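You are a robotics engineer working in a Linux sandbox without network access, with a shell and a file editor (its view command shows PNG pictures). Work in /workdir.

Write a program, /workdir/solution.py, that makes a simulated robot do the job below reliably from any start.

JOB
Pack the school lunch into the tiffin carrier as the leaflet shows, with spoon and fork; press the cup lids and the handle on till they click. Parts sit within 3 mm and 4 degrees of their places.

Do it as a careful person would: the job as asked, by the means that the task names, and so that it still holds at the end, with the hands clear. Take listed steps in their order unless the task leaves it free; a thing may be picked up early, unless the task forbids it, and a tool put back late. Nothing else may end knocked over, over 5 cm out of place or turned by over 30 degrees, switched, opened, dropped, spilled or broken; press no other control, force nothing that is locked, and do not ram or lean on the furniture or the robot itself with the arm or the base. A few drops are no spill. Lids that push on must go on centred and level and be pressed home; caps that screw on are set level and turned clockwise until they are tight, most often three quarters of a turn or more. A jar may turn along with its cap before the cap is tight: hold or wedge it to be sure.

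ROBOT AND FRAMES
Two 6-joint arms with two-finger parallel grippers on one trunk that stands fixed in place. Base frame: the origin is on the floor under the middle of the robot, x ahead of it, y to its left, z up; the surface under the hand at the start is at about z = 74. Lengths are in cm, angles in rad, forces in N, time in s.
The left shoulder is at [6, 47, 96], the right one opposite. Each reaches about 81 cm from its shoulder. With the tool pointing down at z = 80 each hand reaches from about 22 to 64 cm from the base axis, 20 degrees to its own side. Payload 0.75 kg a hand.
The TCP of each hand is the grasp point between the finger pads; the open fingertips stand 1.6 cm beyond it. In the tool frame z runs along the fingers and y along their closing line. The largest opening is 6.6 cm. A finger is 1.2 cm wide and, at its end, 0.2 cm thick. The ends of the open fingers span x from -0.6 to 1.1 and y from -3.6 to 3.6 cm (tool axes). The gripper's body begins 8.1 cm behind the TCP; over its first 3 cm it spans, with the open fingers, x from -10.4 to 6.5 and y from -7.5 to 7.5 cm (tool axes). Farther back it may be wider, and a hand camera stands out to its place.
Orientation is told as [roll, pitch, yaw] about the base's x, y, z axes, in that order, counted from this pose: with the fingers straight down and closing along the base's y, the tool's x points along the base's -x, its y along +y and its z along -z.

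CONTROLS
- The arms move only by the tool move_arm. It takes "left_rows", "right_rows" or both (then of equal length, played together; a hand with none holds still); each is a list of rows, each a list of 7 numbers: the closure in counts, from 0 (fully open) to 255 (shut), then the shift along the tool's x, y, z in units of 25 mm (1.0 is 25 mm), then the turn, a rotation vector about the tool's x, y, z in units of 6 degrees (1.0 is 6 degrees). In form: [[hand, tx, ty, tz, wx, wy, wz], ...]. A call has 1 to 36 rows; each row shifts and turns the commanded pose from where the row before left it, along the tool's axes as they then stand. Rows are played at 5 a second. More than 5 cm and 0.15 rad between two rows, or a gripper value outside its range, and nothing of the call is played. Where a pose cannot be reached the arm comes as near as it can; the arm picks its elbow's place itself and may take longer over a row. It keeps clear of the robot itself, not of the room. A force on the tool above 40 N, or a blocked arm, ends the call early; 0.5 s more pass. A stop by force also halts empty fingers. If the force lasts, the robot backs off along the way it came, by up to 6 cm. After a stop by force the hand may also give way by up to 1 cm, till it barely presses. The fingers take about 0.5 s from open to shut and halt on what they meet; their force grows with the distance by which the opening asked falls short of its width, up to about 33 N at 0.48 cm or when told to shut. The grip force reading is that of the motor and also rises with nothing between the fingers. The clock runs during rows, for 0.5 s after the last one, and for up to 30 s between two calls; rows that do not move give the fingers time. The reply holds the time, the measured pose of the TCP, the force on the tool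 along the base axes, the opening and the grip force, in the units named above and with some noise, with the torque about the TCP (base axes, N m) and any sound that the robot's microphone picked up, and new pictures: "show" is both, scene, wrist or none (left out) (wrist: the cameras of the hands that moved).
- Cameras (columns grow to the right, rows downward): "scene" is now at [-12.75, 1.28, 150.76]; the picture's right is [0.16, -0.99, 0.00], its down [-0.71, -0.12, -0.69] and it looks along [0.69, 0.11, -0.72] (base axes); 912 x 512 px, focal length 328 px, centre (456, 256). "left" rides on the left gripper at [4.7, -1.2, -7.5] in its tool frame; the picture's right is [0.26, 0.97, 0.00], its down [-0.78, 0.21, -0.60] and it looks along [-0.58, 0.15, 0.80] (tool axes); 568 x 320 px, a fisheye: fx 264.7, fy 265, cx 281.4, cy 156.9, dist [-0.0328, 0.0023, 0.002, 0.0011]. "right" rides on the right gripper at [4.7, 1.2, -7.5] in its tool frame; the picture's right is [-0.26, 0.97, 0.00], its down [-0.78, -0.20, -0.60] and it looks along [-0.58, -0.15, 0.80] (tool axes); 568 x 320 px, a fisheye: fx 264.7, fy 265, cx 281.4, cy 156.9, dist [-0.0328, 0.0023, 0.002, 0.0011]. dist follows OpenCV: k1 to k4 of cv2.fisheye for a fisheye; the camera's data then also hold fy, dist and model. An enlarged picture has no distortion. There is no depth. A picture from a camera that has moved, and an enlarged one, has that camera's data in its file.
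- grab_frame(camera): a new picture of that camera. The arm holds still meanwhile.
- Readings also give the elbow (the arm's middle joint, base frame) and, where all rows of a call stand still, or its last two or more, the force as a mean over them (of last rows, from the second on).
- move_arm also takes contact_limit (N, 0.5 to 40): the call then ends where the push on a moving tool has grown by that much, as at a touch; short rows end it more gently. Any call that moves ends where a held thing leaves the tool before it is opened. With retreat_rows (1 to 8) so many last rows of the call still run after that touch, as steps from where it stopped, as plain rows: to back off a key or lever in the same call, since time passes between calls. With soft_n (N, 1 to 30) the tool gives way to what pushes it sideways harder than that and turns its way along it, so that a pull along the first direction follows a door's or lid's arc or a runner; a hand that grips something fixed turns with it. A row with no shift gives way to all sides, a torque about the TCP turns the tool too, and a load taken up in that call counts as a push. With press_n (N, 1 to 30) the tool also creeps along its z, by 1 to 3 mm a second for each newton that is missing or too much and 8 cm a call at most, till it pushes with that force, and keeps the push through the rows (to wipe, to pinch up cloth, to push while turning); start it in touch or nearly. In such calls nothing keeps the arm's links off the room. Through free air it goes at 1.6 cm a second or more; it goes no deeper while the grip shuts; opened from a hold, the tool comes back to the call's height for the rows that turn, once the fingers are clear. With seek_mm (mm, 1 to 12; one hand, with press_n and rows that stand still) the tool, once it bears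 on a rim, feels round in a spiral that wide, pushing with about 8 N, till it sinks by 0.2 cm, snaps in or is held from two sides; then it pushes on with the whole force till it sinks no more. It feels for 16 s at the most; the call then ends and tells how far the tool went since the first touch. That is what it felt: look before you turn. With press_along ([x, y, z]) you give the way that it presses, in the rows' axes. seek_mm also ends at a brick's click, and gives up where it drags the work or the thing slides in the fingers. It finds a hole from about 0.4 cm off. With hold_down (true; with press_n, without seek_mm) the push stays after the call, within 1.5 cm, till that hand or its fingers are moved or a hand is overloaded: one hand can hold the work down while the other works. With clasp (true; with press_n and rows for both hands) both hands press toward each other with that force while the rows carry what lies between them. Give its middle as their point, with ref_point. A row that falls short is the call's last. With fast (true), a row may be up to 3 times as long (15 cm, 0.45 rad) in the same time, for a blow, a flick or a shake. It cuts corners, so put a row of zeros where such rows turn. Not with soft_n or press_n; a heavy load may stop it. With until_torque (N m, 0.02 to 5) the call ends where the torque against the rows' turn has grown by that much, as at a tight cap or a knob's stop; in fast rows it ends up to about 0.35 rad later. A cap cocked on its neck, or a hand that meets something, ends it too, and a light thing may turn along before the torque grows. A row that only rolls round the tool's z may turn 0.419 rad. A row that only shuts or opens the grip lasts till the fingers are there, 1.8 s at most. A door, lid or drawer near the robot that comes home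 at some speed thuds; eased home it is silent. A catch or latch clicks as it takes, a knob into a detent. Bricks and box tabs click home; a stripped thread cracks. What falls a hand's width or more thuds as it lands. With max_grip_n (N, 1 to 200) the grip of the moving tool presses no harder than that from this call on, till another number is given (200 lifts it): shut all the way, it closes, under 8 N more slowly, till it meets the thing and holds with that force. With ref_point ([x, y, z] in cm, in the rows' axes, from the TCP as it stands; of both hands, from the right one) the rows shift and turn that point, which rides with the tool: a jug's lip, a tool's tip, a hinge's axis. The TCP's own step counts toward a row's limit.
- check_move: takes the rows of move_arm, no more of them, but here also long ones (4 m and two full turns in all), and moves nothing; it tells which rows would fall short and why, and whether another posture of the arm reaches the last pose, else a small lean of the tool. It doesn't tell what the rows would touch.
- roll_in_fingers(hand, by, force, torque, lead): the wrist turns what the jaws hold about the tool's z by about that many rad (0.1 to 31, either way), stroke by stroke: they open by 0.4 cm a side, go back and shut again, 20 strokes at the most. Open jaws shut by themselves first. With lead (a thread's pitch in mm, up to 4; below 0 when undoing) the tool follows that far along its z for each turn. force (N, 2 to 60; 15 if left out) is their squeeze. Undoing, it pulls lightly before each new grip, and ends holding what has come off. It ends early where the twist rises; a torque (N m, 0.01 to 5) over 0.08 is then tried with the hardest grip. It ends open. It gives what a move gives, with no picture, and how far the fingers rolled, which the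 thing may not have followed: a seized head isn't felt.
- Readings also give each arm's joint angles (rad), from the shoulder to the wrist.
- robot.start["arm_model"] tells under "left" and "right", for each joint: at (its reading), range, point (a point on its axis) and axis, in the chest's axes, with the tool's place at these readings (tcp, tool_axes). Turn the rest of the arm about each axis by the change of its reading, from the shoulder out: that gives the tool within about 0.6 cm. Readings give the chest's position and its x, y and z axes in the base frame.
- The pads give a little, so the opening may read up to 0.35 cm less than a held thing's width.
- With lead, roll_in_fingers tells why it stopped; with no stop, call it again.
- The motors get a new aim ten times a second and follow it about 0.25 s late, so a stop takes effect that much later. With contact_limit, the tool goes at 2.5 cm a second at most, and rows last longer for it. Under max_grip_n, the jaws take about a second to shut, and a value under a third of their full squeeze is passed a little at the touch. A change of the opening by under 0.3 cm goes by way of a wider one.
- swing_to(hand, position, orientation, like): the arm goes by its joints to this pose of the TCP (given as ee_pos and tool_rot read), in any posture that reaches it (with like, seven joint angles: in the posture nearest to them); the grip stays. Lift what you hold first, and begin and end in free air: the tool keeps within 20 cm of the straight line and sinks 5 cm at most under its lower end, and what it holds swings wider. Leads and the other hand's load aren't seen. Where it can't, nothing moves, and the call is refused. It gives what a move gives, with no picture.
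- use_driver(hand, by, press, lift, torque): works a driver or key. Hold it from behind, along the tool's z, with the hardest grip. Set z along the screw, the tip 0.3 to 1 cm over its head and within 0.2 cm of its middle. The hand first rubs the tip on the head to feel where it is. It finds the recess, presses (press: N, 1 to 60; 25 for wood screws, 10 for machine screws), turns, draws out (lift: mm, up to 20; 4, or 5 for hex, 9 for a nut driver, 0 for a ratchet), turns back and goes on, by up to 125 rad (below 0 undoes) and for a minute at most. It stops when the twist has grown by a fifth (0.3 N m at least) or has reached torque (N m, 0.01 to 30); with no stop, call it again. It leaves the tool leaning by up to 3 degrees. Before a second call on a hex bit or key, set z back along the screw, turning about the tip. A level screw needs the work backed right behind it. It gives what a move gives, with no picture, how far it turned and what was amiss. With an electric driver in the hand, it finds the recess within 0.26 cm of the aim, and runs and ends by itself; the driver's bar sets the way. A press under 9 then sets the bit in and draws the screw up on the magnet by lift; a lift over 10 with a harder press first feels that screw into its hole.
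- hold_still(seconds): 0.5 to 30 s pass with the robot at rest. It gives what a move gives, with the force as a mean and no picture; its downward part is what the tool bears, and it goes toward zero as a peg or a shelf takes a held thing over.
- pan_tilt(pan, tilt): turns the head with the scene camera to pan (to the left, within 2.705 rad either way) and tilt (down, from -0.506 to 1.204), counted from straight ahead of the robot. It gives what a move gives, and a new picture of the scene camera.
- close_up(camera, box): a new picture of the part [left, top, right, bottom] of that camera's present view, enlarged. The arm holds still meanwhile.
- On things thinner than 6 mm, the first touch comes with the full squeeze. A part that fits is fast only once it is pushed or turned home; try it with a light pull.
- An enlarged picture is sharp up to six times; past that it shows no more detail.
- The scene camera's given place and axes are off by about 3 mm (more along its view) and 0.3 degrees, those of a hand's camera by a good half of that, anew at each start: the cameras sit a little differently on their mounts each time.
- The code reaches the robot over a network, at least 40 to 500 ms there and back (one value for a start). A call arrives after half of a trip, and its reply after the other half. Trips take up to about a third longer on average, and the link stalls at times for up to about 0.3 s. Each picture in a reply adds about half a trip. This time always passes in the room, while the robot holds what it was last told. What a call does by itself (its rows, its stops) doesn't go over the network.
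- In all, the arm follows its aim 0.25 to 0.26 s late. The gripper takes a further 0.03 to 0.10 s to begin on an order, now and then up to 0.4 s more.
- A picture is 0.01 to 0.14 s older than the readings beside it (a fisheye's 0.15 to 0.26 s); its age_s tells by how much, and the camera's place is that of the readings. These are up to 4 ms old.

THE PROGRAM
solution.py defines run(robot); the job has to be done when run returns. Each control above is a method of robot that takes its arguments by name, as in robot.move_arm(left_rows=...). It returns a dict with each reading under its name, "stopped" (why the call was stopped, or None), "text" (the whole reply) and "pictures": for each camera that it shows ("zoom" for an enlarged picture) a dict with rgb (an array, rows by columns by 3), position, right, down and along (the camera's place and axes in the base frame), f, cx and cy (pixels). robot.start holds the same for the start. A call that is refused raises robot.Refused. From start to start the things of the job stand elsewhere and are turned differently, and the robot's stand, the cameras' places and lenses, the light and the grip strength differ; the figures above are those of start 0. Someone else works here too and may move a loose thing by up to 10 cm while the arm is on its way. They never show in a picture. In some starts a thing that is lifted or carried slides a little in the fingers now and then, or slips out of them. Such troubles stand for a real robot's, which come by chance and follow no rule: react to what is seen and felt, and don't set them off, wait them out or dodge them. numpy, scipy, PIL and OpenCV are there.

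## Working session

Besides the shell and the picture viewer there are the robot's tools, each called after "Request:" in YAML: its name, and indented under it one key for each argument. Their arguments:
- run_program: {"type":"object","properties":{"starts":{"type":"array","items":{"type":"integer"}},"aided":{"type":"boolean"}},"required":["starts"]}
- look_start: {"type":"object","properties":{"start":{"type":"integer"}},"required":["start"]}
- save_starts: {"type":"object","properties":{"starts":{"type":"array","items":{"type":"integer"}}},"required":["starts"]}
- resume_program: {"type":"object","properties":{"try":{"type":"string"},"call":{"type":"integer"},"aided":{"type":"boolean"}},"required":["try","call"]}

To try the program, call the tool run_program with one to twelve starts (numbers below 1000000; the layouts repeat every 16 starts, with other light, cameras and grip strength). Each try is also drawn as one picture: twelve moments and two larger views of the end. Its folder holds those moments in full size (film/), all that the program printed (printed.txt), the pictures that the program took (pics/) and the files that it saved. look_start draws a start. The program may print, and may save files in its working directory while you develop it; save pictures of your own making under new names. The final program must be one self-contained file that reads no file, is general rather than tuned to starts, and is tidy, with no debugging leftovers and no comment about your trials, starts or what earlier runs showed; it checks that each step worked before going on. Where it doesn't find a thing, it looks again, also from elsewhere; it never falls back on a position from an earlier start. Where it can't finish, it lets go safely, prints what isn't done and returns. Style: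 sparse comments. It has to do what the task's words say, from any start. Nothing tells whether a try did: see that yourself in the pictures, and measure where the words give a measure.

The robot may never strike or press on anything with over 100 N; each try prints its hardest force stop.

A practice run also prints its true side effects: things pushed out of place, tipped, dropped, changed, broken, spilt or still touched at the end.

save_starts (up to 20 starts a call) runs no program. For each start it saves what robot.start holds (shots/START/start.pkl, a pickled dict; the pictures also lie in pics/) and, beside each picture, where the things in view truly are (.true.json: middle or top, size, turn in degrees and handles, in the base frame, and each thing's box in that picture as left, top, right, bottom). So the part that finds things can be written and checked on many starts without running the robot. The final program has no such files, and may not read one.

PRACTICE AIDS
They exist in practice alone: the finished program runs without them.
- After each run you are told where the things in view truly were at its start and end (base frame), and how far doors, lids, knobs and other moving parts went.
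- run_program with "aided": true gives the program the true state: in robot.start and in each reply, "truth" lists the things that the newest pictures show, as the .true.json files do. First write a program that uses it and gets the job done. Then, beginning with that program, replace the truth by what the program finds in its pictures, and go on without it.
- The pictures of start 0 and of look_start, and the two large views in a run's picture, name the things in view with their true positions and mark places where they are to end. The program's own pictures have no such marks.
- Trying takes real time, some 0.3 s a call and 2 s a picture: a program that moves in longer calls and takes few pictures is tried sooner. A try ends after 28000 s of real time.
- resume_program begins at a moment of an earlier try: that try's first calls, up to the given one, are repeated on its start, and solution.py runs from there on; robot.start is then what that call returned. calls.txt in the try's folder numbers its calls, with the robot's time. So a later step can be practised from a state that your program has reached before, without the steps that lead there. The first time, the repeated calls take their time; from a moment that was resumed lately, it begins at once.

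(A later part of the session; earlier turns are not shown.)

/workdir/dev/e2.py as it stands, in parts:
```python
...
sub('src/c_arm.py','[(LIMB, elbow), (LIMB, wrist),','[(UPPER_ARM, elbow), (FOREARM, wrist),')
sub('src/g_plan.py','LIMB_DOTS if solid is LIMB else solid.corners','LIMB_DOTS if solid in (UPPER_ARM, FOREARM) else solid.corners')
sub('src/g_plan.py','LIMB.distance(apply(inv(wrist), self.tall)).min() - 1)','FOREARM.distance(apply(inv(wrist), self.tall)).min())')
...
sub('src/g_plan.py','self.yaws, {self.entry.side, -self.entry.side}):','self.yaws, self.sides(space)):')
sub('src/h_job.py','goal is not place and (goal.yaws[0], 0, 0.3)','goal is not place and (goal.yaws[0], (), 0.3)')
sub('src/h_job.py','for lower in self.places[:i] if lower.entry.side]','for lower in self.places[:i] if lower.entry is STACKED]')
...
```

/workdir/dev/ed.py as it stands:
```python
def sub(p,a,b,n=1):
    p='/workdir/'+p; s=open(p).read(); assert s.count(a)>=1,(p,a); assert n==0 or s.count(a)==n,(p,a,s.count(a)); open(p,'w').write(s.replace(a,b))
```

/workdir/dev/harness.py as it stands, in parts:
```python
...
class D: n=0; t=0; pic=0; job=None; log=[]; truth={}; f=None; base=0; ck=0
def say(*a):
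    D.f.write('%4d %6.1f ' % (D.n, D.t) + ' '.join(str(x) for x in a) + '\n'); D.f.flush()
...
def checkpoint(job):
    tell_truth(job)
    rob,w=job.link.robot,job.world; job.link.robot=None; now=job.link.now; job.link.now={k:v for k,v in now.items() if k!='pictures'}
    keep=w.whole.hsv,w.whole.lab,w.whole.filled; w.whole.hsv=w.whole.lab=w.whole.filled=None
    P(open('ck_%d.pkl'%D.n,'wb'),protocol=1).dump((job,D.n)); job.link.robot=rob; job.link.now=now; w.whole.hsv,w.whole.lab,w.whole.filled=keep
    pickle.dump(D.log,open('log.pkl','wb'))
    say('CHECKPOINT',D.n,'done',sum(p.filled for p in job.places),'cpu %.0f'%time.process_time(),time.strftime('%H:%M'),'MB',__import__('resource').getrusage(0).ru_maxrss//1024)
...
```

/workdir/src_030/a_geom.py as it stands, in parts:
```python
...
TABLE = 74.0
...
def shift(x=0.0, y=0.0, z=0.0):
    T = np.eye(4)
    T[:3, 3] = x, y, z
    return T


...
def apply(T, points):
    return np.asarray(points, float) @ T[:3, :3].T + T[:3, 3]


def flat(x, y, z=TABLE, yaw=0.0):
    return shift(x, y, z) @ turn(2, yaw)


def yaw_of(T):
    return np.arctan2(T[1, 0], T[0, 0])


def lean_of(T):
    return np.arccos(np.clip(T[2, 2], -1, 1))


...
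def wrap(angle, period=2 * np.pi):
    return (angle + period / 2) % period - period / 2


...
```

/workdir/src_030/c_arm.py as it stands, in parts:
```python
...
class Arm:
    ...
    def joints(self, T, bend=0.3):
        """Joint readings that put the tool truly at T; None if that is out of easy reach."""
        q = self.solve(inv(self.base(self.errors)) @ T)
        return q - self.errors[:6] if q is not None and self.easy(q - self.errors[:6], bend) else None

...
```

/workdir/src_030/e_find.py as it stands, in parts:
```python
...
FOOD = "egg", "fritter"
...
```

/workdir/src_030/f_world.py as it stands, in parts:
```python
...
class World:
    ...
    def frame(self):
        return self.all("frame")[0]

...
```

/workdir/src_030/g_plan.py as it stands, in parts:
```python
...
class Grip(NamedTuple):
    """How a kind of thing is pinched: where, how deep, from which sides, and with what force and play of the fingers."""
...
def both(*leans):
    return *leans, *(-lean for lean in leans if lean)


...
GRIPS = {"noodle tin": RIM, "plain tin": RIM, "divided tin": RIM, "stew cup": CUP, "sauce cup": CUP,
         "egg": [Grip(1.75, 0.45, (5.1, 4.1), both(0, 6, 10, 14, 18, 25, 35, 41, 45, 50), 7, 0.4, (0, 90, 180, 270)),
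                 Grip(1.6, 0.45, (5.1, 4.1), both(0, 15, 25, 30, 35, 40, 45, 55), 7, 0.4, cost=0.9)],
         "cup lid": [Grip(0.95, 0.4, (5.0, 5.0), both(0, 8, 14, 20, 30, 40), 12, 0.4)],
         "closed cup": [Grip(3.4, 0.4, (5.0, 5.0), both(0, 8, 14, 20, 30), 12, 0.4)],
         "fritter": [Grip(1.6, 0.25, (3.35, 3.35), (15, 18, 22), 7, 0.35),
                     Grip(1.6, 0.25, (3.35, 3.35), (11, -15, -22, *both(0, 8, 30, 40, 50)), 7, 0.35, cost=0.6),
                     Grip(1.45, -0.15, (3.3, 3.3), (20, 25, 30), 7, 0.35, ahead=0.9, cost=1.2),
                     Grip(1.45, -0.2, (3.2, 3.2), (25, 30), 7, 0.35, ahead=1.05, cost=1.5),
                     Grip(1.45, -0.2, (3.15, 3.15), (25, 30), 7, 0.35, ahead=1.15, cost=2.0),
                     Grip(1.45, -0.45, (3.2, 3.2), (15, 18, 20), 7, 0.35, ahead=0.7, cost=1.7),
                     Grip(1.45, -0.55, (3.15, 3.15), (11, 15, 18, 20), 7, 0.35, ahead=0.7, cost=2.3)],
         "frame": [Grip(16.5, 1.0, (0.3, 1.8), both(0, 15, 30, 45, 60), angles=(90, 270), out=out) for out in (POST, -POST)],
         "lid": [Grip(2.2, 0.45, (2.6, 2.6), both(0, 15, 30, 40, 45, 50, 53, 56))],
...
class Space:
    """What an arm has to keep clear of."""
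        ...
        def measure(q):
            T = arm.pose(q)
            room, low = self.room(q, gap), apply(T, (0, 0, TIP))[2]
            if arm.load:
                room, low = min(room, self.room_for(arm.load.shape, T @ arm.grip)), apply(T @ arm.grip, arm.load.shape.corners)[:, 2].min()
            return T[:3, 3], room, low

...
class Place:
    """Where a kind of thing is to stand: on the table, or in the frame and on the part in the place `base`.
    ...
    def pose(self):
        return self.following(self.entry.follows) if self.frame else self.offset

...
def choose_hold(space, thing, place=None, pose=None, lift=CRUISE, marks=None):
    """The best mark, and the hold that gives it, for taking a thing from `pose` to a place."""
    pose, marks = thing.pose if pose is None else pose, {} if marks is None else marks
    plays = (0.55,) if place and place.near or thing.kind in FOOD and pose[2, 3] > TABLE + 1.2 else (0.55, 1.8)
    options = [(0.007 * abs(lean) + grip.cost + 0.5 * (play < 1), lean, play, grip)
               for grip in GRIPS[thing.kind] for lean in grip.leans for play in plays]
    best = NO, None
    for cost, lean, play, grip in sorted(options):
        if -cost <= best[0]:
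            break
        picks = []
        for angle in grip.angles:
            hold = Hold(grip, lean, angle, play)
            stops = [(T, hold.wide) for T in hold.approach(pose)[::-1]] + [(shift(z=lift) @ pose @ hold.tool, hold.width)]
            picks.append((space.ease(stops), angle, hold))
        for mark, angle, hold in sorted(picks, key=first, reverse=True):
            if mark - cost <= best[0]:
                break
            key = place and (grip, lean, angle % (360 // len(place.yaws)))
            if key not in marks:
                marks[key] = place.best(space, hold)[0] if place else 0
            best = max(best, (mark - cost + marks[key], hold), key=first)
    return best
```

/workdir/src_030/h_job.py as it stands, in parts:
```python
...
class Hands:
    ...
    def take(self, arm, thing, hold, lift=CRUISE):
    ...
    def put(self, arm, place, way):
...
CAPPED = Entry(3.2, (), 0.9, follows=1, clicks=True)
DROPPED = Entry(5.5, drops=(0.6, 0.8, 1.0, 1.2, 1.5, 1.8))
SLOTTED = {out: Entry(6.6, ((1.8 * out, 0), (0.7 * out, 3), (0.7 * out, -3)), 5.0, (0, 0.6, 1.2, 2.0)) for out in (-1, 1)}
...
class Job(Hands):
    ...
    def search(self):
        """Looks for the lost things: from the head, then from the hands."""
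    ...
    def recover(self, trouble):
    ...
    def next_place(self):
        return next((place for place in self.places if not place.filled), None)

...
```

```bash
cd /workdir/dev; export OMP_NUM_THREADS=1 OPENBLAS_NUM_THREADS=1; grep -E "TAKE left fritter|shut|Trying|PLACED fritter|error fritter|grip off|PUT fritter" ../runs/030_start79/log.txt | awk '$1>370' | cut -c1-150 | head -90
```

```text
 371  744.2   error fritter [-0.13  0.77  0.01] aside 0.78 h 0.01 lean 0.0 yaw 0.0
 375  749.6   error fritter [-0.13  0.76  0.04] aside 0.77 h 0.04 lean 0.0 yaw 0.0
 375  749.6 PLACED fritter False try 1
 375  749.6 TAKE left fritter [56.57 19.94 85.24] lean 30 w 3.2/3.8
 384  768.4   shut 2.92 5.8
 385  770.5 PRINT Trying again: the left arm was stopped: stopped in row 3 (left hand): the held thing left the tool; the commanded pose is now the me
 391  786.8 TAKE left fritter [55.96 20.31 85.2 ] lean 15 w 3.1/3.7
 401  813.6   shut 2.97 5.9
 404  814.8   grip off [0.14 -0.02 0.08 | -0.1 0.0 0.2] gap 2.96
 404  814.8 PUT fritter [55.75 19.79 85.2 ] way -2.63 () 0.2
 414  823.8   error fritter [-0.24 -0.13  0.01] aside 0.27 h 0.01 lean 0.0 yaw 0.0
 418  828.8   error fritter [-0.24 -0.17  0.05] aside 0.29 h 0.05 lean 0.0 yaw 0.0
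 418  828.8 PLACED fritter False try 3
 418  828.8 TAKE left fritter [55.72 20.16 85.25] lean 25 w 3.2/3.8
 426  846.5   shut 2.8 4.9
 427  848.6 PRINT Trying again: the left arm was stopped: stopped in row 3 (left hand): the held thing left the tool; the commanded pose is now the me
 433  863.9 TAKE left fritter [55.53 20.4  85.18] lean 20 w 3.1/3.7
 443  886.2 PRINT Trying again: the fingers met something at the fritter.
 446  890.3 TAKE left fritter [55.51 20.36 85.22] lean 20 w 3.2/3.8
 456  909.3 PRINT Trying again: the fingers met something at the fritter.
 459  913.5 TAKE left fritter [55.53 20.34 85.22] lean 25 w 3.2/3.8
 470  934.8   shut 2.97 4.0
 473  936.5 PRINT Trying again: the fritter is not in the fingers.
 479  954.8 TAKE left fritter [55.58 20.3  85.2 ] lean 20 w 3.2/3.8
 490  984.8 PRINT Trying again: the fingers met something at the fritter.
 493  988.9 TAKE left fritter [55.62 20.3  85.22] lean 25 w 3.3/3.8
 504 1011.8   shut 3.22 6.8
 507 1013.5   grip off [-0.02 -0.10 0.11 | 0.0 0.8 -0.4] gap 2.83
 507 1013.5 PUT fritter [55.9 19.9 85.2] way -2.61 () 0
 520 1025.2   error fritter [0.   0.02 0.04] aside 0.02 h 0.04 lean 0.0 yaw 0.0
 520 1025.2 PLACED fritter True try 9
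 520 1025.2 TAKE left fritter [36.4  44.48 74.38] lean 15 w 3.4/5.2
 533 1075.4   shut 3.36 7.4
 536 1077.6   grip off [0.12 -0.05 0.23 | -0.2 0.4 0.1] gap 3.35
 536 1077.6 PUT fritter [55.58 24.26 85.2 ] way 5.93 () 0.8
 550 1097.9   error fritter [-0.21  0.    0.02] aside 0.21 h 0.02 lean 0.0 yaw 0.0
 550 1097.9   error fritter [0.04 0.03 0.04] aside 0.05 h 0.04 lean 0.0 yaw 0.0
 554 1103.5   error fritter [-0.21 -0.04  0.07] aside 0.21 h 0.07 lean 0.0 yaw 0.0
 554 1103.5   error fritter [-0.02  0.03  0.03] aside 0.04 h 0.03 lean 0.0 yaw 0.0
 554 1103.5 PLACED fritter False try 1
 554 1103.5 TAKE left fritter [55.62 24.46 85.27] lean 25 w 3.2/3.8
 563 1122.2   shut 3.11 6.6
 566 1123.3   grip off [0.08 -0.04 -0.10 | -0.4 -0.1 -0.1] gap 3.11
 566 1123.3 PUT fritter [55.69 24.26 85.2 ] way -0.34 () 0
 575 1131.0   error fritter [ 0.02 -0.02 -0.01] aside 0.02 h -0.01 lean 0.0 yaw 0.0
 575 1131.0   error fritter [0.06 0.06 0.02] aside 0.08 h 0.02 lean 0.0 yaw 0.0
 575 1131.0 PLACED fritter True try 2
 575 1131.0 TAKE left fritter [29.91 42.36 74.15] lean 15 w 3.4/5.2
 584 1176.5   shut 3.37 6.6
 587 1178.7   grip off [-0.07 -0.08 -0.11 | 0.2 -0.2 -0.5] gap 3.37
 587 1178.7 PUT fritter [51. 44. 74.] way 0.00 () 0
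 596 1192.6 TAKE left fritter [51. 44. 74.] lean 15 w 3.4/5.2
 610 1231.3   shut 3.41 6.9
 613 1233.5   grip off [0.05 -0.05 0.12 | -0.1 0.4 -0.0] gap 3.38
 613 1233.5 PUT fritter [51.37 19.78 85.2 ] way 2.44 () 1.0
 625 1248.3   error fritter [-0.17 -0.23 -0.01] aside 0.29 h -0.01 lean 0.0 yaw 0.0
 625 1248.3   error fritter [ 0.03 -0.03  0.04] aside 0.04 h 0.04 lean 0.0 yaw 0.0
 625 1248.3   error fritter [ 0.02  0.05 -0.02] aside 0.05 h -0.02 lean 0.0 yaw 0.0
 629 1252.8   error fritter [-0.16 -0.24  0.  ] aside 0.28 h 0.00 lean 0.0 yaw 0.0
 629 1252.8   error fritter [ 0.02 -0.01  0.06] aside 0.02 h 0.06 lean 0.0 yaw 0.0
 629 1252.8   error fritter [0.   0.04 0.02] aside 0.04 h 0.02 lean 0.0 yaw 0.0
 629 1252.8 PLACED fritter False try 2
 629 1252.8 TAKE left fritter [51.21 19.92 85.2 ] lean 25 w 3.2/3.8
 638 1268.2   shut 2.96 7.4
 641 1269.9   grip off [-0.54 -0.12 0.21 | 0.2 -0.5 -0.2] gap 1.97
 641 1269.9 PUT fritter [51.41 19.76 85.2 ] way 2.44 () 0
 642 1271.2 PRINT Trying again: the left arm was stopped: stopped in row 1 (left hand): the held thing left the tool; the commanded pose is now the me
 648 1286.8 TAKE left fritter [51.79 20.5  85.19] lean 20 w 3.2/3.8
 659 1331.4   shut 2.67 8.5
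 660 1332.8 PRINT Trying again: the left arm was stopped: stopped in row 4 (left hand): the held thing left the tool; the commanded pose is now the me
 664 1336.9 TAKE left fritter [51.97 20.47 85.19] lean 20 w 3.2/3.8
 678 1386.0   shut 3.45 5.8
 681 1388.5   grip off [-0.05 -0.09 3.55 | 2.3 7.0 2.7] gap 0.47
 681 1388.5 PUT fritter [51.41 19.8  85.2 ] way 1.92 () 0.6
 684 1392.3 PRINT Trying again: the fritter is not in the fingers.
 685 1392.3 TAKE left fritter [51.13 20.1  85.19] lean 25 w 3.2/3.8
 693 1411.2   shut 3.18 6.3
 696 1412.9   grip off [-0.23 -0.11 0.01 | 0.4 -0.5 -0.2] gap 2.62
 696 1412.9 PUT fritter [51.27 19.83 85.2 ] way 1.97 () 0.2
 697 1414.9 PRINT Trying again: the left arm was stopped: stopped in row 2 (left hand): the held thing left the tool; the commanded pose is now the me
 703 1429.7 TAKE left fritter [51.68 20.1  85.2 ] lean 25 w 3.1/3.7
 715 1456.9   shut 2.93 4.2
 718 1458.2   grip off [-0.38 -0.09 0.09 | 0.2 -1.3 -0.0] gap 2.25
 718 1458.2 PUT fritter [51.26 19.82 85.2 ] way 1.97 () 0
 719 1459.4 PRINT Trying again: the left arm was stopped: stopped in row 2 (left hand): the held thing left the tool; the commanded pose is now the me
 725 1473.9 TAKE left fritter [51.92 20.25 85.2 ] lean 20 w 3.2/3.8
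 737 1505.5   shut 3.71 5.1
 737 1505.5 PRINT Trying again: the fritter is not between the fingers.
 740 1510.1 TAKE left fritter [51.84 20.26 85.2 ] lean 20 w 3.2/3.8
 751 1526.1 PRINT Trying again: the fingers met something at the fritter.
```

```bash
cd /workdir; cat dev/harness.py; cat build.py; head -3 runs/030_start79/calls.txt; sed -n 372,378p runs/030_start79/calls.txt | cut -c1-150
```

```text
# ================================================================ development harness
import json, os, pickle, time, traceback, sys, builtins
from PIL import Image
np.set_printoptions(linewidth=200, suppress=True, precision=2)
CFG = json.load(open('/workdir/dev/cfg.json'))
class D: n=0; t=0; pic=0; job=None; log=[]; truth={}; f=None; base=0; ck=0
def say(*a):
    D.f.write('%4d %6.1f ' % (D.n, D.t) + ' '.join(str(x) for x in a) + '\n'); D.f.flush()
def print(*a): say('PRINT',*a); builtins.print(*a)
class Rec:
    def __init__(s, robot): s.r=robot; s.start=robot.start; s.Refused=robot.Refused
    def __getattr__(s, name):
        def f(**k):
            r=getattr(s.r,name)(**k); D.n+=1; D.t=r.get('t',D.t)
            D.log.append((D.n,name,k,{a:b for a,b in r.items() if a not in('pictures','truth')}))
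            if r.get('truth'): D.truth=r['truth']
            odd=[l for l in r['text'].splitlines() if not l.startswith(('t:','left_','right_','chest','head pan','left joints','right joints')) and 'times; it has' not in l and l.strip() and l!='taken']
            if r.get('stopped') or odd: say('REPLY',name,r.get('stopped'),' / '.join(odd)[:400])
            return r
        return f
def fmt(T): x=untwist(T); return '[%.2f %.2f %.2f | %.1f %.1f %.1f]'%(*x[:3],*np.degrees(x[3:]))
def overlay(view,things,others,margin=45):
    im=np.clip(cv2.cvtColor(view.hsv,cv2.COLOR_HSV2RGB)*255,0,255).astype(np.uint8); allp=[]
    for t in things:
        m=view.outline(t,others)
        if len(m)==0: continue
        P,u,n=view.normals(t.pose,m); o,s=view.peaks(u,n,m[:,9:],3); ok=((s>.2)&(abs(o)<np.maximum(1.1,.06*view.f/view.depth(P))[:,None])).any(1); allp.append(u)
        for p,g in zip(u,ok): im[int(p[1]+.5),int(p[0]+.5):int(p[0]+.5)+2]=(0,255,0) if g else (255,0,255)
    if allp and view.size[0]>900:
        u=np.vstack(allp); a=max(int(u[:,0].min())-margin,0); im=im[:,a:int(u[:,0].max())+margin]
    return np.pad(im,((0,max(0,512-im.shape[0])),(0,0),(0,0)))[:512]
def wrap_method(cls,name,before=None,after=None):
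    old=getattr(cls,name)
    def new(self,*a,**k):
        c=before(self,*a,**k) if before else None
        r=old(self,*a,**k)
        if after: after(self,r,c,*a,**k)
        return r
    setattr(cls,name,new)
class P(pickle.Pickler):
    def persistent_id(s,o):
        if isinstance(o,Shape): return ('shape',[k for k,v in SHAPES.items() if v is o][0])
        if isinstance(o,Solid): return ('solid',o.planes,o.corners)
        if isinstance(o,(Grip,Entry)): return ('tuple',type(o).__name__,tuple(o))
        if isinstance(o,type) and o.__name__ in globals() and globals()[o.__name__] is o and o.__module__==Job.__module__: return ('cls',o.__name__)
def _prefit(w,arm,views,groups,*a,**k):
    if CFG.get('dump',1):
        P(open('f%04d.pkl'%D.n,'wb'),protocol=1).dump(dict(side=arm.side,views=[dict(call=v.call,state=v.state,blockers=v.blockers,owner=v.owner) for v in views],groups=groups,things=w.things,a=a,truth=D.truth,tool=arm.pose()))
def _fit(w,r,c,arm,views,groups,*a,**k):
    D.pic+=1; name='f%04d'%D.n
    Image.fromarray(np.hstack([overlay(v,[t for g in groups for t in g.things],w.things) for v in views])).save(name+'.jpg',quality=88)
    G=groups if len(groups)<7 else [g for g in groups if g.count>=25 and (g.support<.45 or np.abs(g.errors[:2]).max()>.25)]
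    say('  fit',name,'cam',fmt(twist(views[0].owner.errors)),*['%s %.2f/%d %s'%(g.things[0].kind,g.support,g.count,fmt(twist(g.errors))) for g in G])
wrap_method(World,'fit',_prefit,_fit)
wrap_method(View,'__init__',lambda v,*a,**k:setattr(v,'call',D.n))
def _settle(arm,r,n0,T,point=(0,0,0),**k):
    m=arm.miss(T,point); say('  settle',r,D.n-n0,'[%.2f %.2f %.2f | %.1f %.1f %.1f]'%(*m[:3],*np.degrees(m[3:])))
wrap_method(Arm,'settle',lambda *a,**k:D.n,_settle)
def _move(arm,r,c,T,*a,**k):
    m=arm.miss(T); say('  move z%.1f'%(T[2,3]-TABLE),'[%.2f %.2f %.2f | %.1f %.1f %.1f]'%(*m[:3],*np.degrees(m[3:])),'F',arm.reading('force'))
wrap_method(Arm,'move',None,_move)
wrap_method(Arm,'send',None,lambda arm,r,c,*a,**k:arm.push and say('  push',arm.push,arm.pose()[:3,3],'F',arm.reading('force'),'gap',arm.gap))
wrap_method(Arm,'shut',None,lambda arm,r,c,*a:say('  shut',arm.gap,arm.reading('finger_force')))
wrap_method(Hands,'take',lambda j,arm,t,h,*a:say('TAKE',arm.side,t.kind,t.pose[:3,3],'lean %.0f w %.1f/%.1f'%(np.degrees(np.pi-lean_of(h.tool)),h.width,h.wide)),lambda j,r,c,arm,t,h,*a:say('  grip off',fmt(arm.grip@h.tool),'gap',arm.gap))
wrap_method(Hands,'put',lambda j,arm,p,w:say('PUT',arm.load.kind,p.pose[:3,3],'way %.2f'%w[0],w[1],w[2]))
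wrap_method(Hands,'lower',None,lambda j,r,c,arm,p,w,ab,aside:say('  lower',r,aside))
def _drop(j,arm,p,w):
    k=arm.load.kind
    if k in CFG.get('drop',{}).get(D.lay,()) and k not in D.dropped and p.frame:
        D.dropped.append(k); goal=arm.joints(arm.carrying(p.way(*w)[0]),.12); route=Space(j.world,arm).route(goal,arm.gap,.6)[0]
        rng=np.random.default_rng(int(abs(p.pose[0,3])*1e4)); arm.way_out=[]; arm.follow(route[:max(1,int(len(route)*rng.uniform(.2,.6)))],3); arm.open(arm.gap+1.5); arm.send([],rest=5)
        say('DROP',k,arm.pose()[:3,3]); raise Slipped('dropped on purpose')
D.dropped=[]
wrap_method(Hands,'put',_drop)
def _inspect(j,r,c,arm,p):
    say('PLACED',p.kind,p.filled,'try',p.tries)
def _err(pl,r,c,t):
    if sys._getframe(2).f_code.co_name in('holds','lower') and sys._getframe(3).f_code.co_name!='inspect': say('  error',t.kind,(inv(pl.pose)@t.pose)[:3,3],'aside %.2f h %.2f lean %.1f yaw %.1f'%(*r[:2],*np.degrees(r[2:])))
wrap_method(Place,'error',None,_err)
wrap_method(Job,'inspect',None,_inspect)
wrap_method(World,'find_again',lambda w,t,v:t.pose,lambda w,r,c,t,v:say('FIND',t.kind,r,c[:3,3],'->',t.pose[:3,3]))
TN={'tiffin carrier frame':'frame','tiffin carrier lid':'lid','boiled egg half':'egg','sweet rice fritter':'fritter','tiffin spoon':'spoon','tiffin fork':'fork','carrier handle':'handle'}
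def tell_truth(job):
    if not D.truth: return
    T=D.truth; F=[t for t in T if 'frame' in t['name']]
    if not F: return
    f=job.world.frame(); F=F[0]; y0=yaw_of(f.pose); y=y0+wrap(np.radians(F['yaw'])-y0,np.pi); Q=inv(flat(*F['centre'][:2],TABLE,y)); o=['frame %s yaw %.1f tilt %.1f mine %s %.1f'%(F['centre'],F['yaw'],F['tilt'],f.pose[:2,3],np.degrees(y0))]
    T=sorted([t for t in T if t is not F and np.hypot(*apply(Q,t['centre'])[:2])<9],key=lambda t:-t['centre'][2])
    for t in T[:6]:
        o.append('%s %s z%s yaw %.0f tilt %.0f'%(TN.get(t['name'],t['name']),apply(Q,t['centre'])[:2],np.array(t['foot_top_z'])-TABLE,np.degrees(wrap(np.radians(t['yaw'])-y)),t['tilt']))
    say('TRUTH',' | '.join(o))
def checkpoint(job):
    tell_truth(job)
    rob,w=job.link.robot,job.world; job.link.robot=None; now=job.link.now; job.link.now={k:v for k,v in now.items() if k!='pictures'}
    keep=w.whole.hsv,w.whole.lab,w.whole.filled; w.whole.hsv=w.whole.lab=w.whole.filled=None
    P(open('ck_%d.pkl'%D.n,'wb'),protocol=1).dump((job,D.n)); job.link.robot=rob; job.link.now=now; w.whole.hsv,w.whole.lab,w.whole.filled=keep
    pickle.dump(D.log,open('log.pkl','wb'))
    say('CHECKPOINT',D.n,'done',sum(p.filled for p in job.places),'cpu %.0f'%time.process_time(),time.strftime('%H:%M'),'MB',__import__('resource').getrusage(0).ru_maxrss//1024)
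def restore(path):
    class U(pickle.Unpickler):
        def persistent_load(s,p):
            if p[0]=='solid': o=Solid.__new__(Solid); o.planes,o.corners=p[1:]; return o
            return SHAPES[p[1]] if p[0]=='shape' else globals()[p[1]](*p[2]) if p[0]=='tuple' else globals()[p[1]]
    return U(open(path,'rb')).load()
def _begin(j,r,c):
    for a in j.arms: say('calib',a.side,np.degrees(a.errors[:6]),a.errors[6:9],a.errors[12:15])
    say('wall %.1f'%j.world.wall,' '.join('%s(%.1f,%.1f,%.0f)'%(t.kind,*t.pose[:2,3],np.degrees(yaw_of(t.pose))) for t in j.world.things))
wrap_method(Job,'begin',None,_begin)
wrap_method(World,'survey',None,lambda w,r,c,v:(any(map(w.lacking,COUNTS)) or D.n<8) and say('survey lacking',[k for k in COUNTS if w.lacking(k)],'cpu %.0f'%time.process_time(),' '.join('%s %.2f'%(t.kind[:4],t.score) for t in w.things)))
def run(robot):
    D.f=open('log.txt','w'); rec=Rec(robot); job=None; D.lay=str([t['centre'][0] for t in robot.start.get('truth',[]) if t['name']=='noodle tin'][:1])[1:-1]; say('lay',D.lay)
    try:
        try:
            if CFG.get('resume') and robot.start['t']>0:
                job,D.n=restore(CFG['resume']); job.link.robot=rec; job.link.now=robot.start
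                if CFG.get('script'): exec(open(CFG['script']).read(),{**globals(),'job':job})
            else:
                job=Job(rec); job.begin()
                job.places=[p for p in job.places if p.kind not in CFG.get('skip',())]
                checkpoint(job)
            while job.next_place() and job.places.index(job.next_place())<CFG.get('stop',99) and time.process_time()<CFG.get('cpu',1500):
                job.pack(job.next_place()); checkpoint(job)
        except (Trouble,GiveUp) as why: print('Stopping:',why)
        if CFG.get('stop',99)>90: job.finish()
        print('left:',[p.kind for p in job.places if not p.filled])
        if D.truth and CFG.get('skip'): say('ALL',' | '.join('%s %s t%.0f'%(TN.get(t['name'],t['name']),t['centre'],t['tilt']) for t in D.truth if TN.get(t['name']) in('spoon','fork','handle')))
        if D.truth: job.world.scene(apply(job.world.frame().pose,UP*10),3); tell_truth(job)
    except BaseException:
        say(traceback.format_exc()[-1500:]); builtins.print(traceback.format_exc()[-300:])
    pickle.dump(D.log,open('log.pkl','wb'))
import glob,sys,json
src=''.join(open(f).read() for f in sorted(glob.glob('/workdir/src/*.py')))
if sys.argv[1:2]!=['final']:
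    src+=open('/workdir/dev/harness.py').read()
    json.dump(eval('dict(%s)'%','.join(sys.argv[1:])),open('/workdir/dev/cfg.json','w'))
open('/workdir/solution.py','w').write(src); compile(src,'s','exec')
1 2.1 s swing_to
2 3.6 s swing_to
3 4.8 s pan_tilt
372 748.5 s move_arm
373 749.6 s move_arm
374 749.7 s grab_frame
375 749.9 s close_up
376 758.5 s move_arm
377 761.6 s move_arm
378 761.7 s grab_frame
```

```bash
cd /workdir/dev; export OMP_NUM_THREADS=1 OPENBLAS_NUM_THREADS=1; cat > /tmp/e1.py <<'E'
from ed import sub
sub('src/g_plan.py','''         "fritter": [Grip(1.6, 0.25, (3.35, 3.35), (15, 18, 22), 7, 0.35),
                     Grip(1.6, 0.25, (3.35, 3.35), (11, -15, -22, *both(0, 8, 30, 40, 50)), 7, 0.35, cost=0.6),
                     Grip(1.45, -0.15, (3.3, 3.3), (20, 25, 30), 7, 0.35, ahead=0.9, cost=1.2),
                     Grip(1.45, -0.2, (3.2, 3.2), (25, 30), 7, 0.35, ahead=1.05, cost=1.5),
                     Grip(1.45, -0.2, (3.15, 3.15), (25, 30), 7, 0.35, ahead=1.15, cost=2.0),
                     Grip(1.45, -0.45, (3.2, 3.2), (15, 18, 20), 7, 0.35, ahead=0.7, cost=1.7),
                     Grip(1.45, -0.55, (3.15, 3.15), (11, 15, 18, 20), 7, 0.35, ahead=0.7, cost=2.3)],
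''','''         "fritter": [Grip(1.6, 0.25, (3.45, 3.45), (15, 18, 22), 7, 0.25),
                     Grip(1.6, 0.25, (3.45, 3.45), (11, -15, -22, *both(0, 8, 30, 40, 50)), 7, 0.25, cost=0.6),
                     *(Grip(1.45 + high, 0, (3.3, 3.3), (15, 22, 30), 7, 0.2, ahead=0.6, cost=1 + 3 * high) for high in (0.1, 0.25, 0.4, 0.55))],
''')
sub('src/g_plan.py','''    plays = (0.55,) if place and place.near or thing.kind in FOOD and pose[2, 3] > TABLE + 1.2 else (0.55, 1.8)
''','''    plays = (0.55, 1.8)
    if place and place.near or thing.kind in FOOD and pose[2, 3] > TABLE + 1.2:
        plays = (0.35 if thing.kind == "fritter" else 0.55,)
''')
sub('src/h_job.py','drops=(0.6, 0.8, 1.0, 1.2, 1.5, 1.8)','drops=(1.2, 1.4, 1.6, 1.8)')
E
PYTHONPATH=. python3 /tmp/e1.py
cat > s_frit.py <<'E'
W=job.world; a=job.left; real=job.next_place(); thing=real.thing
variants=[(0.6,0.3,7),(0.45,0.45,7),(0.6,0.5,7),(0.75,0.3,7),(0.5,0.2,7)]
offs=[(0,.1),(-.25,-.25),(0,0),(-.3,.3),(0,0),(.55,-.1),(0,0)]
def true():
    T=D.truth; F=[t for t in T if 'frame' in t['name']][0]; y0=yaw_of(W.frame().pose); y=y0+wrap(np.radians(F['yaw'])-y0,np.pi); Q=inv(flat(*F['centre'][:2],TABLE,y))
    f=max((t for t in T if 'fritter' in t['name']),key=lambda t:t['centre'][2]); d=[t for t in T if 'divided' in t['name']][0]
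    return 'fr %s tin %s %.0f'%(apply(Q,f['centre'])[:2]-2.18,apply(Q,d['centre'])[:2],d['yaw'])
t0=time.time()
for i in range(25):
    if time.time()-t0>1000: break
    ahead,high,force=variants[i%5]; off=offs[i%7]
    GRIPS['fritter']=[Grip(1.45+high,0,(3.3,3.3),(15,22,30),force,0.2,ahead=ahead)]
    fake=Place('fritter',shift(2.18+off[0],2.18+off[1],11.2),DROPPED,real.frame,real.base); fake.thing=thing
    try:
        job.search()
        goal=copy.copy(fake); goal.yaws=[yaw_of(inv(fake.pose)@thing.pose)]; goal.near=True; goal.entry=DROPPED._replace(rise=.35,drops=(0,))
        for give in (0,.1,.2,.3,.45):
            mark,hold=choose_hold(Space(W,a,[thing],give=give),thing,goal,None,.35)
            if hold: break
        if not hold: say('EXP',i,'no hold'); continue
        room=Space(W,a,[thing]).room(a.joints(thing.pose@hold.tool,.1),hold.wide)
        say('EXP',i,variants[i%5],'give',give,'room %.2f'%room,'lean %.0f'%np.degrees(np.pi-lean_of(hold.tool)),'from',true(),'to',off)
        job.take(a,thing,hold,.35)
        job.put(a,goal,(goal.yaws[0],(),0))
        job.measure(a,[fake]); say('EXP',i,'done',true())
    except (Trouble,ValueError) as tr:
        say('EXP',i,'trouble',tr); job.recover(tr)
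    checkpoint(job)
E
cd ..; python3 build.py cpu=4000 stop=0 "resume='/workdir/runs/030_start79/ck_375.pkl'" "script='/workdir/dev/s_frit.py'"; cat dev/cfg.json
```

```text
{"cpu": 4000, "stop": 0, "resume": "/workdir/runs/030_start79/ck_375.pkl", "script": "/workdir/dev/s_frit.py"}
```

Request:
resume_program:
  try: "030_start79"
  call: 375
  aided: true

```text
start 79: the program ran to its end; ended at 748 s after 0 calls; force stops 0; side effects: none; picture: runs/031_start79/film.png
truly, at the start (base frame, cm): tiffin carrier frame middle [52.9, 22.5, 83.8], turned -90.0 degrees; noodle tin middle [56.3, 40.3, 76.8], turned 88.0 degrees; plain tin middle [56.1, 55.7, 76.8], turned 98.0 degrees; divided tin middle [57.9, 5.5, 76.8], turned 110.0 degrees; tiffin carrier lid middle [55.8, -9.5, 75.4], turned 94.0 degrees; boiled egg half middle [31.2, 25.0, 75.0], turned 145.0 degrees; boiled egg half middle [41.1, 39.8, 75.3], turned -87.0 degrees; sweet rice fritter middle [29.2, 42.6, 75.6], turned -39.0 degrees; sweet rice fritter middle [39.4, 52.8, 75.8], turned 100.0 degrees; sweet rice fritter middle [34.5, 61.8, 75.4], turned -10.0 degrees; sweet rice fritter middle [35.7, 44.8, 75.8], turned -87.0 degrees; stew cup middle [45.2, 10.0, 75.5], turned 69.0 degrees; sauce cup middle [31.0, -17.7, 75.5], turned -171.0 degrees; tiffin spoon middle [35.4, -6.9, 81.1], turned -68.0 degrees; tiffin fork middle [41.3, -4.6, 81.1], turned -68.0 degrees; carrier handle middle [40.2, 25.0, 76.4], turned -73.0 degrees
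truly, at the end (base frame, cm): tiffin carrier frame middle [52.8, 22.4, 83.8], turned -90.0 degrees; noodle tin middle [52.9, 22.4, 77.2], turned -34.0 degrees; plain tin middle [52.9, 22.4, 82.2], turned 7.0 degrees; divided tin middle [52.9, 22.4, 87.2], turned 90.0 degrees; tiffin carrier lid middle [55.8, -9.5, 75.4], turned 94.0 degrees; boiled egg half middle [55.1, 22.5, 78.1], turned 45.0 degrees; boiled egg half middle [50.5, 22.4, 78.1], turned 93.0 degrees; sweet rice fritter middle [29.2, 42.6, 75.6], turned -39.0 degrees; sweet rice fritter middle [55.3, 20.1, 86.6], turned -139.0 degrees; sweet rice fritter middle [34.5, 61.8, 75.4], turned -10.0 degrees; sweet rice fritter middle [35.7, 44.8, 75.8], turned -87.0 degrees; stew cup middle [52.9, 25.0, 81.7], turned -161.0 degrees; sauce cup middle [52.9, 19.7, 81.7], turned -82.0 degrees; tiffin spoon middle [35.4, -6.9, 81.1], turned -68.0 degrees; tiffin fork middle [41.3, -4.6, 81.1], turned -68.0 degrees; carrier handle middle [40.2, 25.0, 76.4], turned -73.0 degrees
py", line 2397, in run
    if CFG.get('script'): exec(open(CFG['script']).read(),{**globals(),'job':job})
                          ~~~~^^^^^^^^^^^^^^^^^^^^^^^^^^^^^^^^^^^^^^^^^^^^^^^^^^^^
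  File "<string>", line 22, in <module>
  File "<string>", line 5, in true
IndexError: list index out of range
```

```bash
cd /workdir; sed -i 's/^t0=time.time()$/t0=time.time(); job.measure(a,[real]); job.measure(a,[real])/' dev/s_frit.py
```

```text
(no output)
```

Request:
resume_program:
  try: "030_start79"
  call: 375
  aided: true

```text
start 79: the program ran to its end; ended at 1173 s after 430 calls; force stops 0; side effects: none; picture: runs/032_start79/film.png
truly, at the start (base frame, cm): tiffin carrier frame middle [52.9, 22.5, 83.8], turned -90.0 degrees; noodle tin middle [56.3, 40.3, 76.8], turned 88.0 degrees; plain tin middle [56.1, 55.7, 76.8], turned 98.0 degrees; divided tin middle [57.9, 5.5, 76.8], turned 110.0 degrees; tiffin carrier lid middle [55.8, -9.5, 75.4], turned 94.0 degrees; boiled egg half middle [31.2, 25.0, 75.0], turned 145.0 degrees; boiled egg half middle [41.1, 39.8, 75.3], turned -87.0 degrees; sweet rice fritter middle [29.2, 42.6, 75.6], turned -39.0 degrees; sweet rice fritter middle [39.4, 52.8, 75.8], turned 100.0 degrees; sweet rice fritter middle [34.5, 61.8, 75.4], turned -10.0 degrees; sweet rice fritter middle [35.7, 44.8, 75.8], turned -87.0 degrees; stew cup middle [45.2, 10.0, 75.5], turned 69.0 degrees; sauce cup middle [31.0, -17.7, 75.5], turned -171.0 degrees; tiffin spoon middle [35.4, -6.9, 81.1], turned -68.0 degrees; tiffin fork middle [41.3, -4.6, 81.1], turned -68.0 degrees; carrier handle middle [40.2, 25.0, 76.4], turned -73.0 degrees
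truly, at the end (base frame, cm): tiffin carrier frame middle [52.8, 22.5, 83.8], turned -90.0 degrees; noodle tin middle [52.9, 22.4, 77.2], turned -34.0 degrees; plain tin middle [52.8, 22.4, 82.2], turned 6.0 degrees; divided tin middle [52.7, 22.4, 87.2], turned 89.0 degrees; tiffin carrier lid middle [55.8, -9.5, 75.4], turned 94.0 degrees; sweet rice fritter middle [29.2, 42.6, 75.6], turned -39.0 degrees; sweet rice fritter middle [54.8, 19.7, 86.6], turned -136.0 degrees; sweet rice fritter middle [34.5, 61.8, 75.4], turned -10.0 degrees; sweet rice fritter middle [35.7, 44.8, 75.8], turned -87.0 degrees; tiffin spoon middle [35.4, -6.9, 81.1], turned -68.0 degrees; tiffin fork middle [41.3, -4.6, 81.1], turned -68.0 degrees; carrier handle middle [40.2, 25.0, 76.4], turned -73.0 degrees; leaflet middle [80.6, 22.0, 87.3], turned -91.0 degrees; fine-holed die middle [34.4, -33.9, 76.3], turned 90.0 degrees; threaded spindle middle [34.4, -50.0, 79.6], turned 90.0 degrees; wide-holed die middle [34.4, -42.1, 76.3], turned 90.0 degrees
left: ['fritter', 'fritter', 'fritter', 'fritter', 'lid', 'handle', 'spoon', 'fork']
```

```bash
cd /workdir; grep -E "EXP|shut|grip off|REPLY" runs/032_start79/log.txt | cut -c1-170
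```

```text
 379    0.0 EXP 0 (0.6, 0.3, 7) give 0 room 0.17 lean 22 from fr [0.12 0.32] tin [0.  0.1] 90 to (0, 0.1)
 388  763.2   shut 3.2 6.0
 391  764.4   grip off [0.05 -0.04 0.05 | -0.0 0.2 -0.3] gap 3.16
 402  774.4 EXP 0 done fr [0.02 0.02] tin [0.  0.1] 90
 402  774.4 EXP 1 (0.45, 0.45, 7) give 0.1 room 0.07 lean 22 from fr [0.02 0.02] tin [0.  0.1] 90 to (-0.25, -0.25)
 411  784.6   shut 3.02 6.9
 414  786.3   grip off [-0.16 -0.01 0.54 | -0.6 -0.9 -0.3] gap 2.77
 415  788.6 REPLY move_arm stopped in row 3 (left hand): the held thing left the tool; the commanded pose is now the measured one stopped in row 3 (left hand): the held t
 415  788.6 EXP 1 trouble the left arm was stopped: stopped in row 3 (left hand): the held thing left the tool; the commanded pose is now the measured one
 421  802.5 EXP 2 (0.6, 0.5, 7) give 0 room 0.07 lean 22 from fr [-0.18 -0.18] tin [0.  0.1] 90 to (0, 0)
 430  821.9   shut 2.91 5.5
 433  823.5   grip off [-0.15 -0.04 0.04 | 0.2 -0.4 -0.2] gap 2.84
 441  830.7 EXP 2 done fr [0.12 0.02] tin [0.  0.1] 90
 441  830.7 EXP 3 (0.75, 0.3, 7) give 0 room 0.10 lean 22 from fr [0.12 0.02] tin [0.  0.1] 90 to (-0.3, 0.3)
 452  843.7   shut 3.07 6.9
 455  844.9   grip off [0.09 -0.06 0.12 | -0.0 0.3 -0.0] gap 3.07
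 465  853.2 EXP 3 done fr [-0.28  0.22] tin [0.  0.1] 90
 465  853.2 EXP 4 (0.5, 0.2, 7) give 0.2 room -0.02 lean 15 from fr [-0.28  0.22] tin [0.  0.1] 90 to (0, 0)
 473  864.0   shut 3.26 5.4
 476  865.2   grip off [-0.05 -0.01 -0.00 | 0.3 0.1 -0.4] gap 3.25
 486  873.8 EXP 4 done fr [0.02 0.12] tin [0.  0.1] 90
 486  873.8 EXP 5 (0.6, 0.3, 7) give 0.1 room 0.10 lean 22 from fr [0.02 0.12] tin [0.  0.1] 90 to (0.55, -0.1)
 494  883.9   shut 3.08 7.2
 497  885.1   grip off [-0.11 -0.04 0.00 | 0.1 0.0 -0.1] gap 3.08
 507  893.4 EXP 5 done fr [0.52 0.02] tin [0.  0.1] 90
 507  893.4 EXP 6 (0.45, 0.45, 7) give 0 room 0.08 lean 22 from fr [0.52 0.02] tin [0.  0.1] 90 to (0, 0)
 515  902.2   shut 3.19 4.5
 518  903.3   grip off [-0.02 -0.01 -0.05 | -0.1 0.3 -0.1] gap 3.19
 528  912.2 EXP 6 done fr [ 0.02 -0.08] tin [0.  0.1] 90
 528  912.2 EXP 7 (0.6, 0.5, 7) give 0 room 0.12 lean 22 from fr [ 0.02 -0.08] tin [0.  0.1] 90 to (0, 0.1)
 538  923.1   shut 3.06 7.0
 541  924.2   grip off [0.08 -0.04 -0.09 | 0.4 -0.0 0.1] gap 3.06
 550  931.6 EXP 7 done fr [-0.08  0.12] tin [0.  0.1] 90
 550  931.6 EXP 8 (0.75, 0.3, 7) give 0 room 0.21 lean 22 from fr [-0.08  0.12] tin [0.  0.1] 90 to (-0.25, -0.25)
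 559  941.8   shut 3.04 6.8
 562  943.0   grip off [-0.04 -0.05 -0.02 | -0.1 0.2 -0.3] gap 3.04
 571  951.4 EXP 8 done fr [-0.28 -0.18] tin [0. 0.] 89
 571  951.4 EXP 9 (0.5, 0.2, 7) give 0.2 room -0.10 lean 15 from fr [-0.28 -0.18] tin [0. 0.] 89 to (0, 0)
 581  963.7   shut 3.24 5.9
 584  964.8   grip off [0.01 -0.02 0.01 | 0.3 0.3 0.1] gap 3.2
 592  971.1 EXP 9 done fr [0.22 0.02] tin [0.1 0. ] 89
 592  971.1 EXP 10 (0.6, 0.3, 7) give 0 room 0.12 lean 22 from fr [0.22 0.02] tin [0.1 0. ] 89 to (-0.3, 0.3)
 601  981.3   shut 3.12 7.5
 604  982.4   grip off [-0.05 -0.04 -0.03 | 0.3 -0.6 -0.2] gap 3.12
 613  990.4 EXP 10 done fr [-0.18  0.32] tin [0.1 0. ] 89
 613  990.4 EXP 11 (0.45, 0.45, 7) give 0 room 0.04 lean 22 from fr [-0.18  0.32] tin [0.1 0. ] 89 to (0, 0)
 621  999.9   shut 3.11 7.7
 624 1001.0   grip off [-0.09 -0.04 -0.15 | 0.0 0.1 0.0] gap 3.11
 632 1007.5 EXP 11 done fr [ 0.12 -0.18] tin [0.1 0. ] 89
 632 1007.5 EXP 12 (0.6, 0.5, 7) give 0 room 0.11 lean 22 from fr [ 0.12 -0.18] tin [0.1 0. ] 89 to (0.55, -0.1)
 642 1019.5   shut 2.95 4.4
 645 1020.7   grip off [0.01 -0.05 0.07 | 0.1 -0.1 0.1] gap 2.95
 655 1029.3 EXP 12 done fr [ 0.72 -0.08] tin [0.1 0. ] 89
 655 1029.3 EXP 13 (0.75, 0.3, 7) give 0 room 0.07 lean 30 from fr [ 0.72 -0.08] tin [0.1 0. ] 89 to (0, 0)
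 666 1042.5   shut 3.09 8.7
 669 1043.7   grip off [-0.00 -0.03 -0.11 | 0.4 -0.2 0.1] gap 3.09
 679 1052.5 EXP 13 done fr [ 0.12 -0.08] tin [0.1 0. ] 89
 679 1052.5 EXP 14 (0.5, 0.2, 7) give 0.1 room -0.06 lean 22 from fr [ 0.12 -0.08] tin [0.1 0. ] 89 to (0, 0.1)
 688 1063.7   shut 3.19 7.7
 691 1064.9   grip off [-0.07 -0.04 0.12 | -0.5 -0.1 0.0] gap 3.19
 699 1071.3 EXP 14 done fr [0.12 0.02] tin [0.1 0. ] 89
 699 1071.3 EXP 15 (0.6, 0.3, 7) give 0.1 room 0.12 lean 22 from fr [0.12 0.02] tin [0.1 0. ] 89 to (-0.25, -0.25)
 711 1084.6   shut 3.15 4.8
 714 1085.8   grip off [0.01 -0.05 -0.07 | 0.1 -0.3 -0.1] gap 3.15
 721 1091.9 EXP 15 done fr [-0.18 -0.38] tin [0.1 0. ] 89
 721 1091.9 EXP 16 (0.45, 0.45, 7) give 0.1 room -0.06 lean 15 from fr [-0.18 -0.38] tin [0.1 0. ] 89 to (0, 0)
 729 1101.2   shut 3.05 7.0
 732 1102.4   grip off [-0.02 -0.04 0.01 | -0.1 0.2 -0.1] gap 3.0
 742 1111.4 EXP 16 done fr [0.12 0.02] tin [0.1 0. ] 89
 742 1111.4 EXP 17 (0.6, 0.5, 7) give 0 room 0.21 lean 22 from fr [0.12 0.02] tin [0.1 0. ] 89 to (-0.3, 0.3)
 753 1124.8   shut 3.0 5.5
 756 1125.9   grip off [0.05 0.00 -0.05 | 0.6 -0.2 0.1] gap 3.0
 765 1133.2 EXP 17 done fr [-0.18  0.22] tin [0.1 0. ] 89
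 765 1133.2 EXP 18 (0.75, 0.3, 7) give 0 room 0.13 lean 22 from fr [-0.18  0.22] tin [0.1 0. ] 89 to (0, 0)
 773 1144.4   shut 3.03 7.0
 776 1145.6   grip off [-0.09 -0.02 -0.04 | 0.2 0.1 0.3] gap 3.04
 784 1152.2 EXP 18 done fr [0.12 0.02] tin [0.1 0. ] 89
 784 1152.2 EXP 19 (0.5, 0.2, 7) give 0.2 room -0.01 lean 22 from fr [0.12 0.02] tin [0.1 0. ] 89 to (0.55, -0.1)
 793 1164.1   shut 3.23 5.6
 796 1165.3   grip off [-0.11 -0.05 -0.05 | 0.1 0.0 0.1] gap 3.23
 804 1171.8 EXP 19 done fr [ 0.62 -0.18] tin [ 0.1 -0.1] 89
```

```bash
cd /workdir; diff -r src_030 src; cat dev/cfg.json; ls runs | tail -3; grep -E "EXP|move z1[34]" runs/032_start79/log.txt | grep -A1 -E "room -|room 0.0[0-5]" | cut -c1-150 | head -30
```

```text
diff -r src_030/g_plan.py src/g_plan.py
47,53c47,49
<          "fritter": [Grip(1.6, 0.25, (3.35, 3.35), (15, 18, 22), 7, 0.35),
<                      Grip(1.6, 0.25, (3.35, 3.35), (11, -15, -22, *both(0, 8, 30, 40, 50)), 7, 0.35, cost=0.6),
<                      Grip(1.45, -0.15, (3.3, 3.3), (20, 25, 30), 7, 0.35, ahead=0.9, cost=1.2),
<                      Grip(1.45, -0.2, (3.2, 3.2), (25, 30), 7, 0.35, ahead=1.05, cost=1.5),
<                      Grip(1.45, -0.2, (3.15, 3.15), (25, 30), 7, 0.35, ahead=1.15, cost=2.0),
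<                      Grip(1.45, -0.45, (3.2, 3.2), (15, 18, 20), 7, 0.35, ahead=0.7, cost=1.7),
<                      Grip(1.45, -0.55, (3.15, 3.15), (11, 15, 18, 20), 7, 0.35, ahead=0.7, cost=2.3)],
---
>          "fritter": [Grip(1.6, 0.25, (3.45, 3.45), (15, 18, 22), 7, 0.25),
>                      Grip(1.6, 0.25, (3.45, 3.45), (11, -15, -22, *both(0, 8, 30, 40, 50)), 7, 0.25, cost=0.6),
>                      *(Grip(1.45 + high, 0, (3.3, 3.3), (15, 22, 30), 7, 0.2, ahead=0.6, cost=1 + 3 * high) for high in (0.1, 0.25, 0.4, 0.55))],
317c313,315
<     plays = (0.55,) if place and place.near or thing.kind in FOOD and pose[2, 3] > TABLE + 1.2 else (0.55, 1.8)
---
>     plays = (0.55, 1.8)
>     if place and place.near or thing.kind in FOOD and pose[2, 3] > TABLE + 1.2:
>         plays = (0.35 if thing.kind == "fritter" else 0.55,)
diff -r src_030/h_job.py src/h_job.py
346c346
< DROPPED = Entry(5.5, drops=(0.6, 0.8, 1.0, 1.2, 1.5, 1.8))
---
> DROPPED = Entry(5.5, drops=(1.2, 1.4, 1.6, 1.8))
{"cpu": 4000, "stop": 0, "resume": "/workdir/runs/030_start79/ck_375.pkl", "script": "/workdir/dev/s_frit.py"}030_start91
031_start79
032_start79
 465  853.2 EXP 4 (0.5, 0.2, 7) give 0.2 room -0.02 lean 15 from fr [-0.28  0.22] tin [0.  0.1] 90 to (0, 0)
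 472  862.2   move z14.4 [0.09 0.07 0.03 | -0.1 -0.2 0.3] F [-7.2, 4.2, 1.7]
--
 571  951.4 EXP 9 (0.5, 0.2, 7) give 0.2 room -0.10 lean 15 from fr [-0.28 -0.18] tin [0. 0.] 89 to (0, 0)
 578  960.0   move z14.4 [-0.22 0.07 -0.17 | 0.2 0.4 -0.2] F [-3.8, 2.3, 1.5]
--
 613  990.4 EXP 11 (0.45, 0.45, 7) give 0 room 0.04 lean 22 from fr [-0.18  0.32] tin [0.1 0. ] 89 to (0, 0)
 620  997.9   move z14.6 [-0.08 0.03 0.01 | -0.2 -0.0 -0.1] F [-7.9, 3.7, 1.4]
--
 679 1052.5 EXP 14 (0.5, 0.2, 7) give 0.1 room -0.06 lean 22 from fr [ 0.12 -0.08] tin [0.1 0. ] 89 to (0, 0.1)
 686 1061.0   move z14.4 [-0.02 -0.15 -0.06 | 0.1 0.1 -0.1] F [-7.7, 4.4, 2.3]
--
 721 1091.9 EXP 16 (0.45, 0.45, 7) give 0.1 room -0.06 lean 15 from fr [-0.18 -0.38] tin [0.1 0. ] 89 to (0, 0)
 728 1099.5   move z14.7 [-0.01 0.03 0.01 | -0.0 -0.2 -0.1] F [-8.0, 5.1, 0.8]
--
 784 1152.2 EXP 19 (0.5, 0.2, 7) give 0.2 room -0.01 lean 22 from fr [0.12 0.02] tin [0.1 0. ] 89 to (0.55, -0.1)
 792 1162.5   move z14.4 [-0.09 0.01 0.03 | 0.1 -0.0 0.0] F [-8.9, 4.5, 0.1]
```

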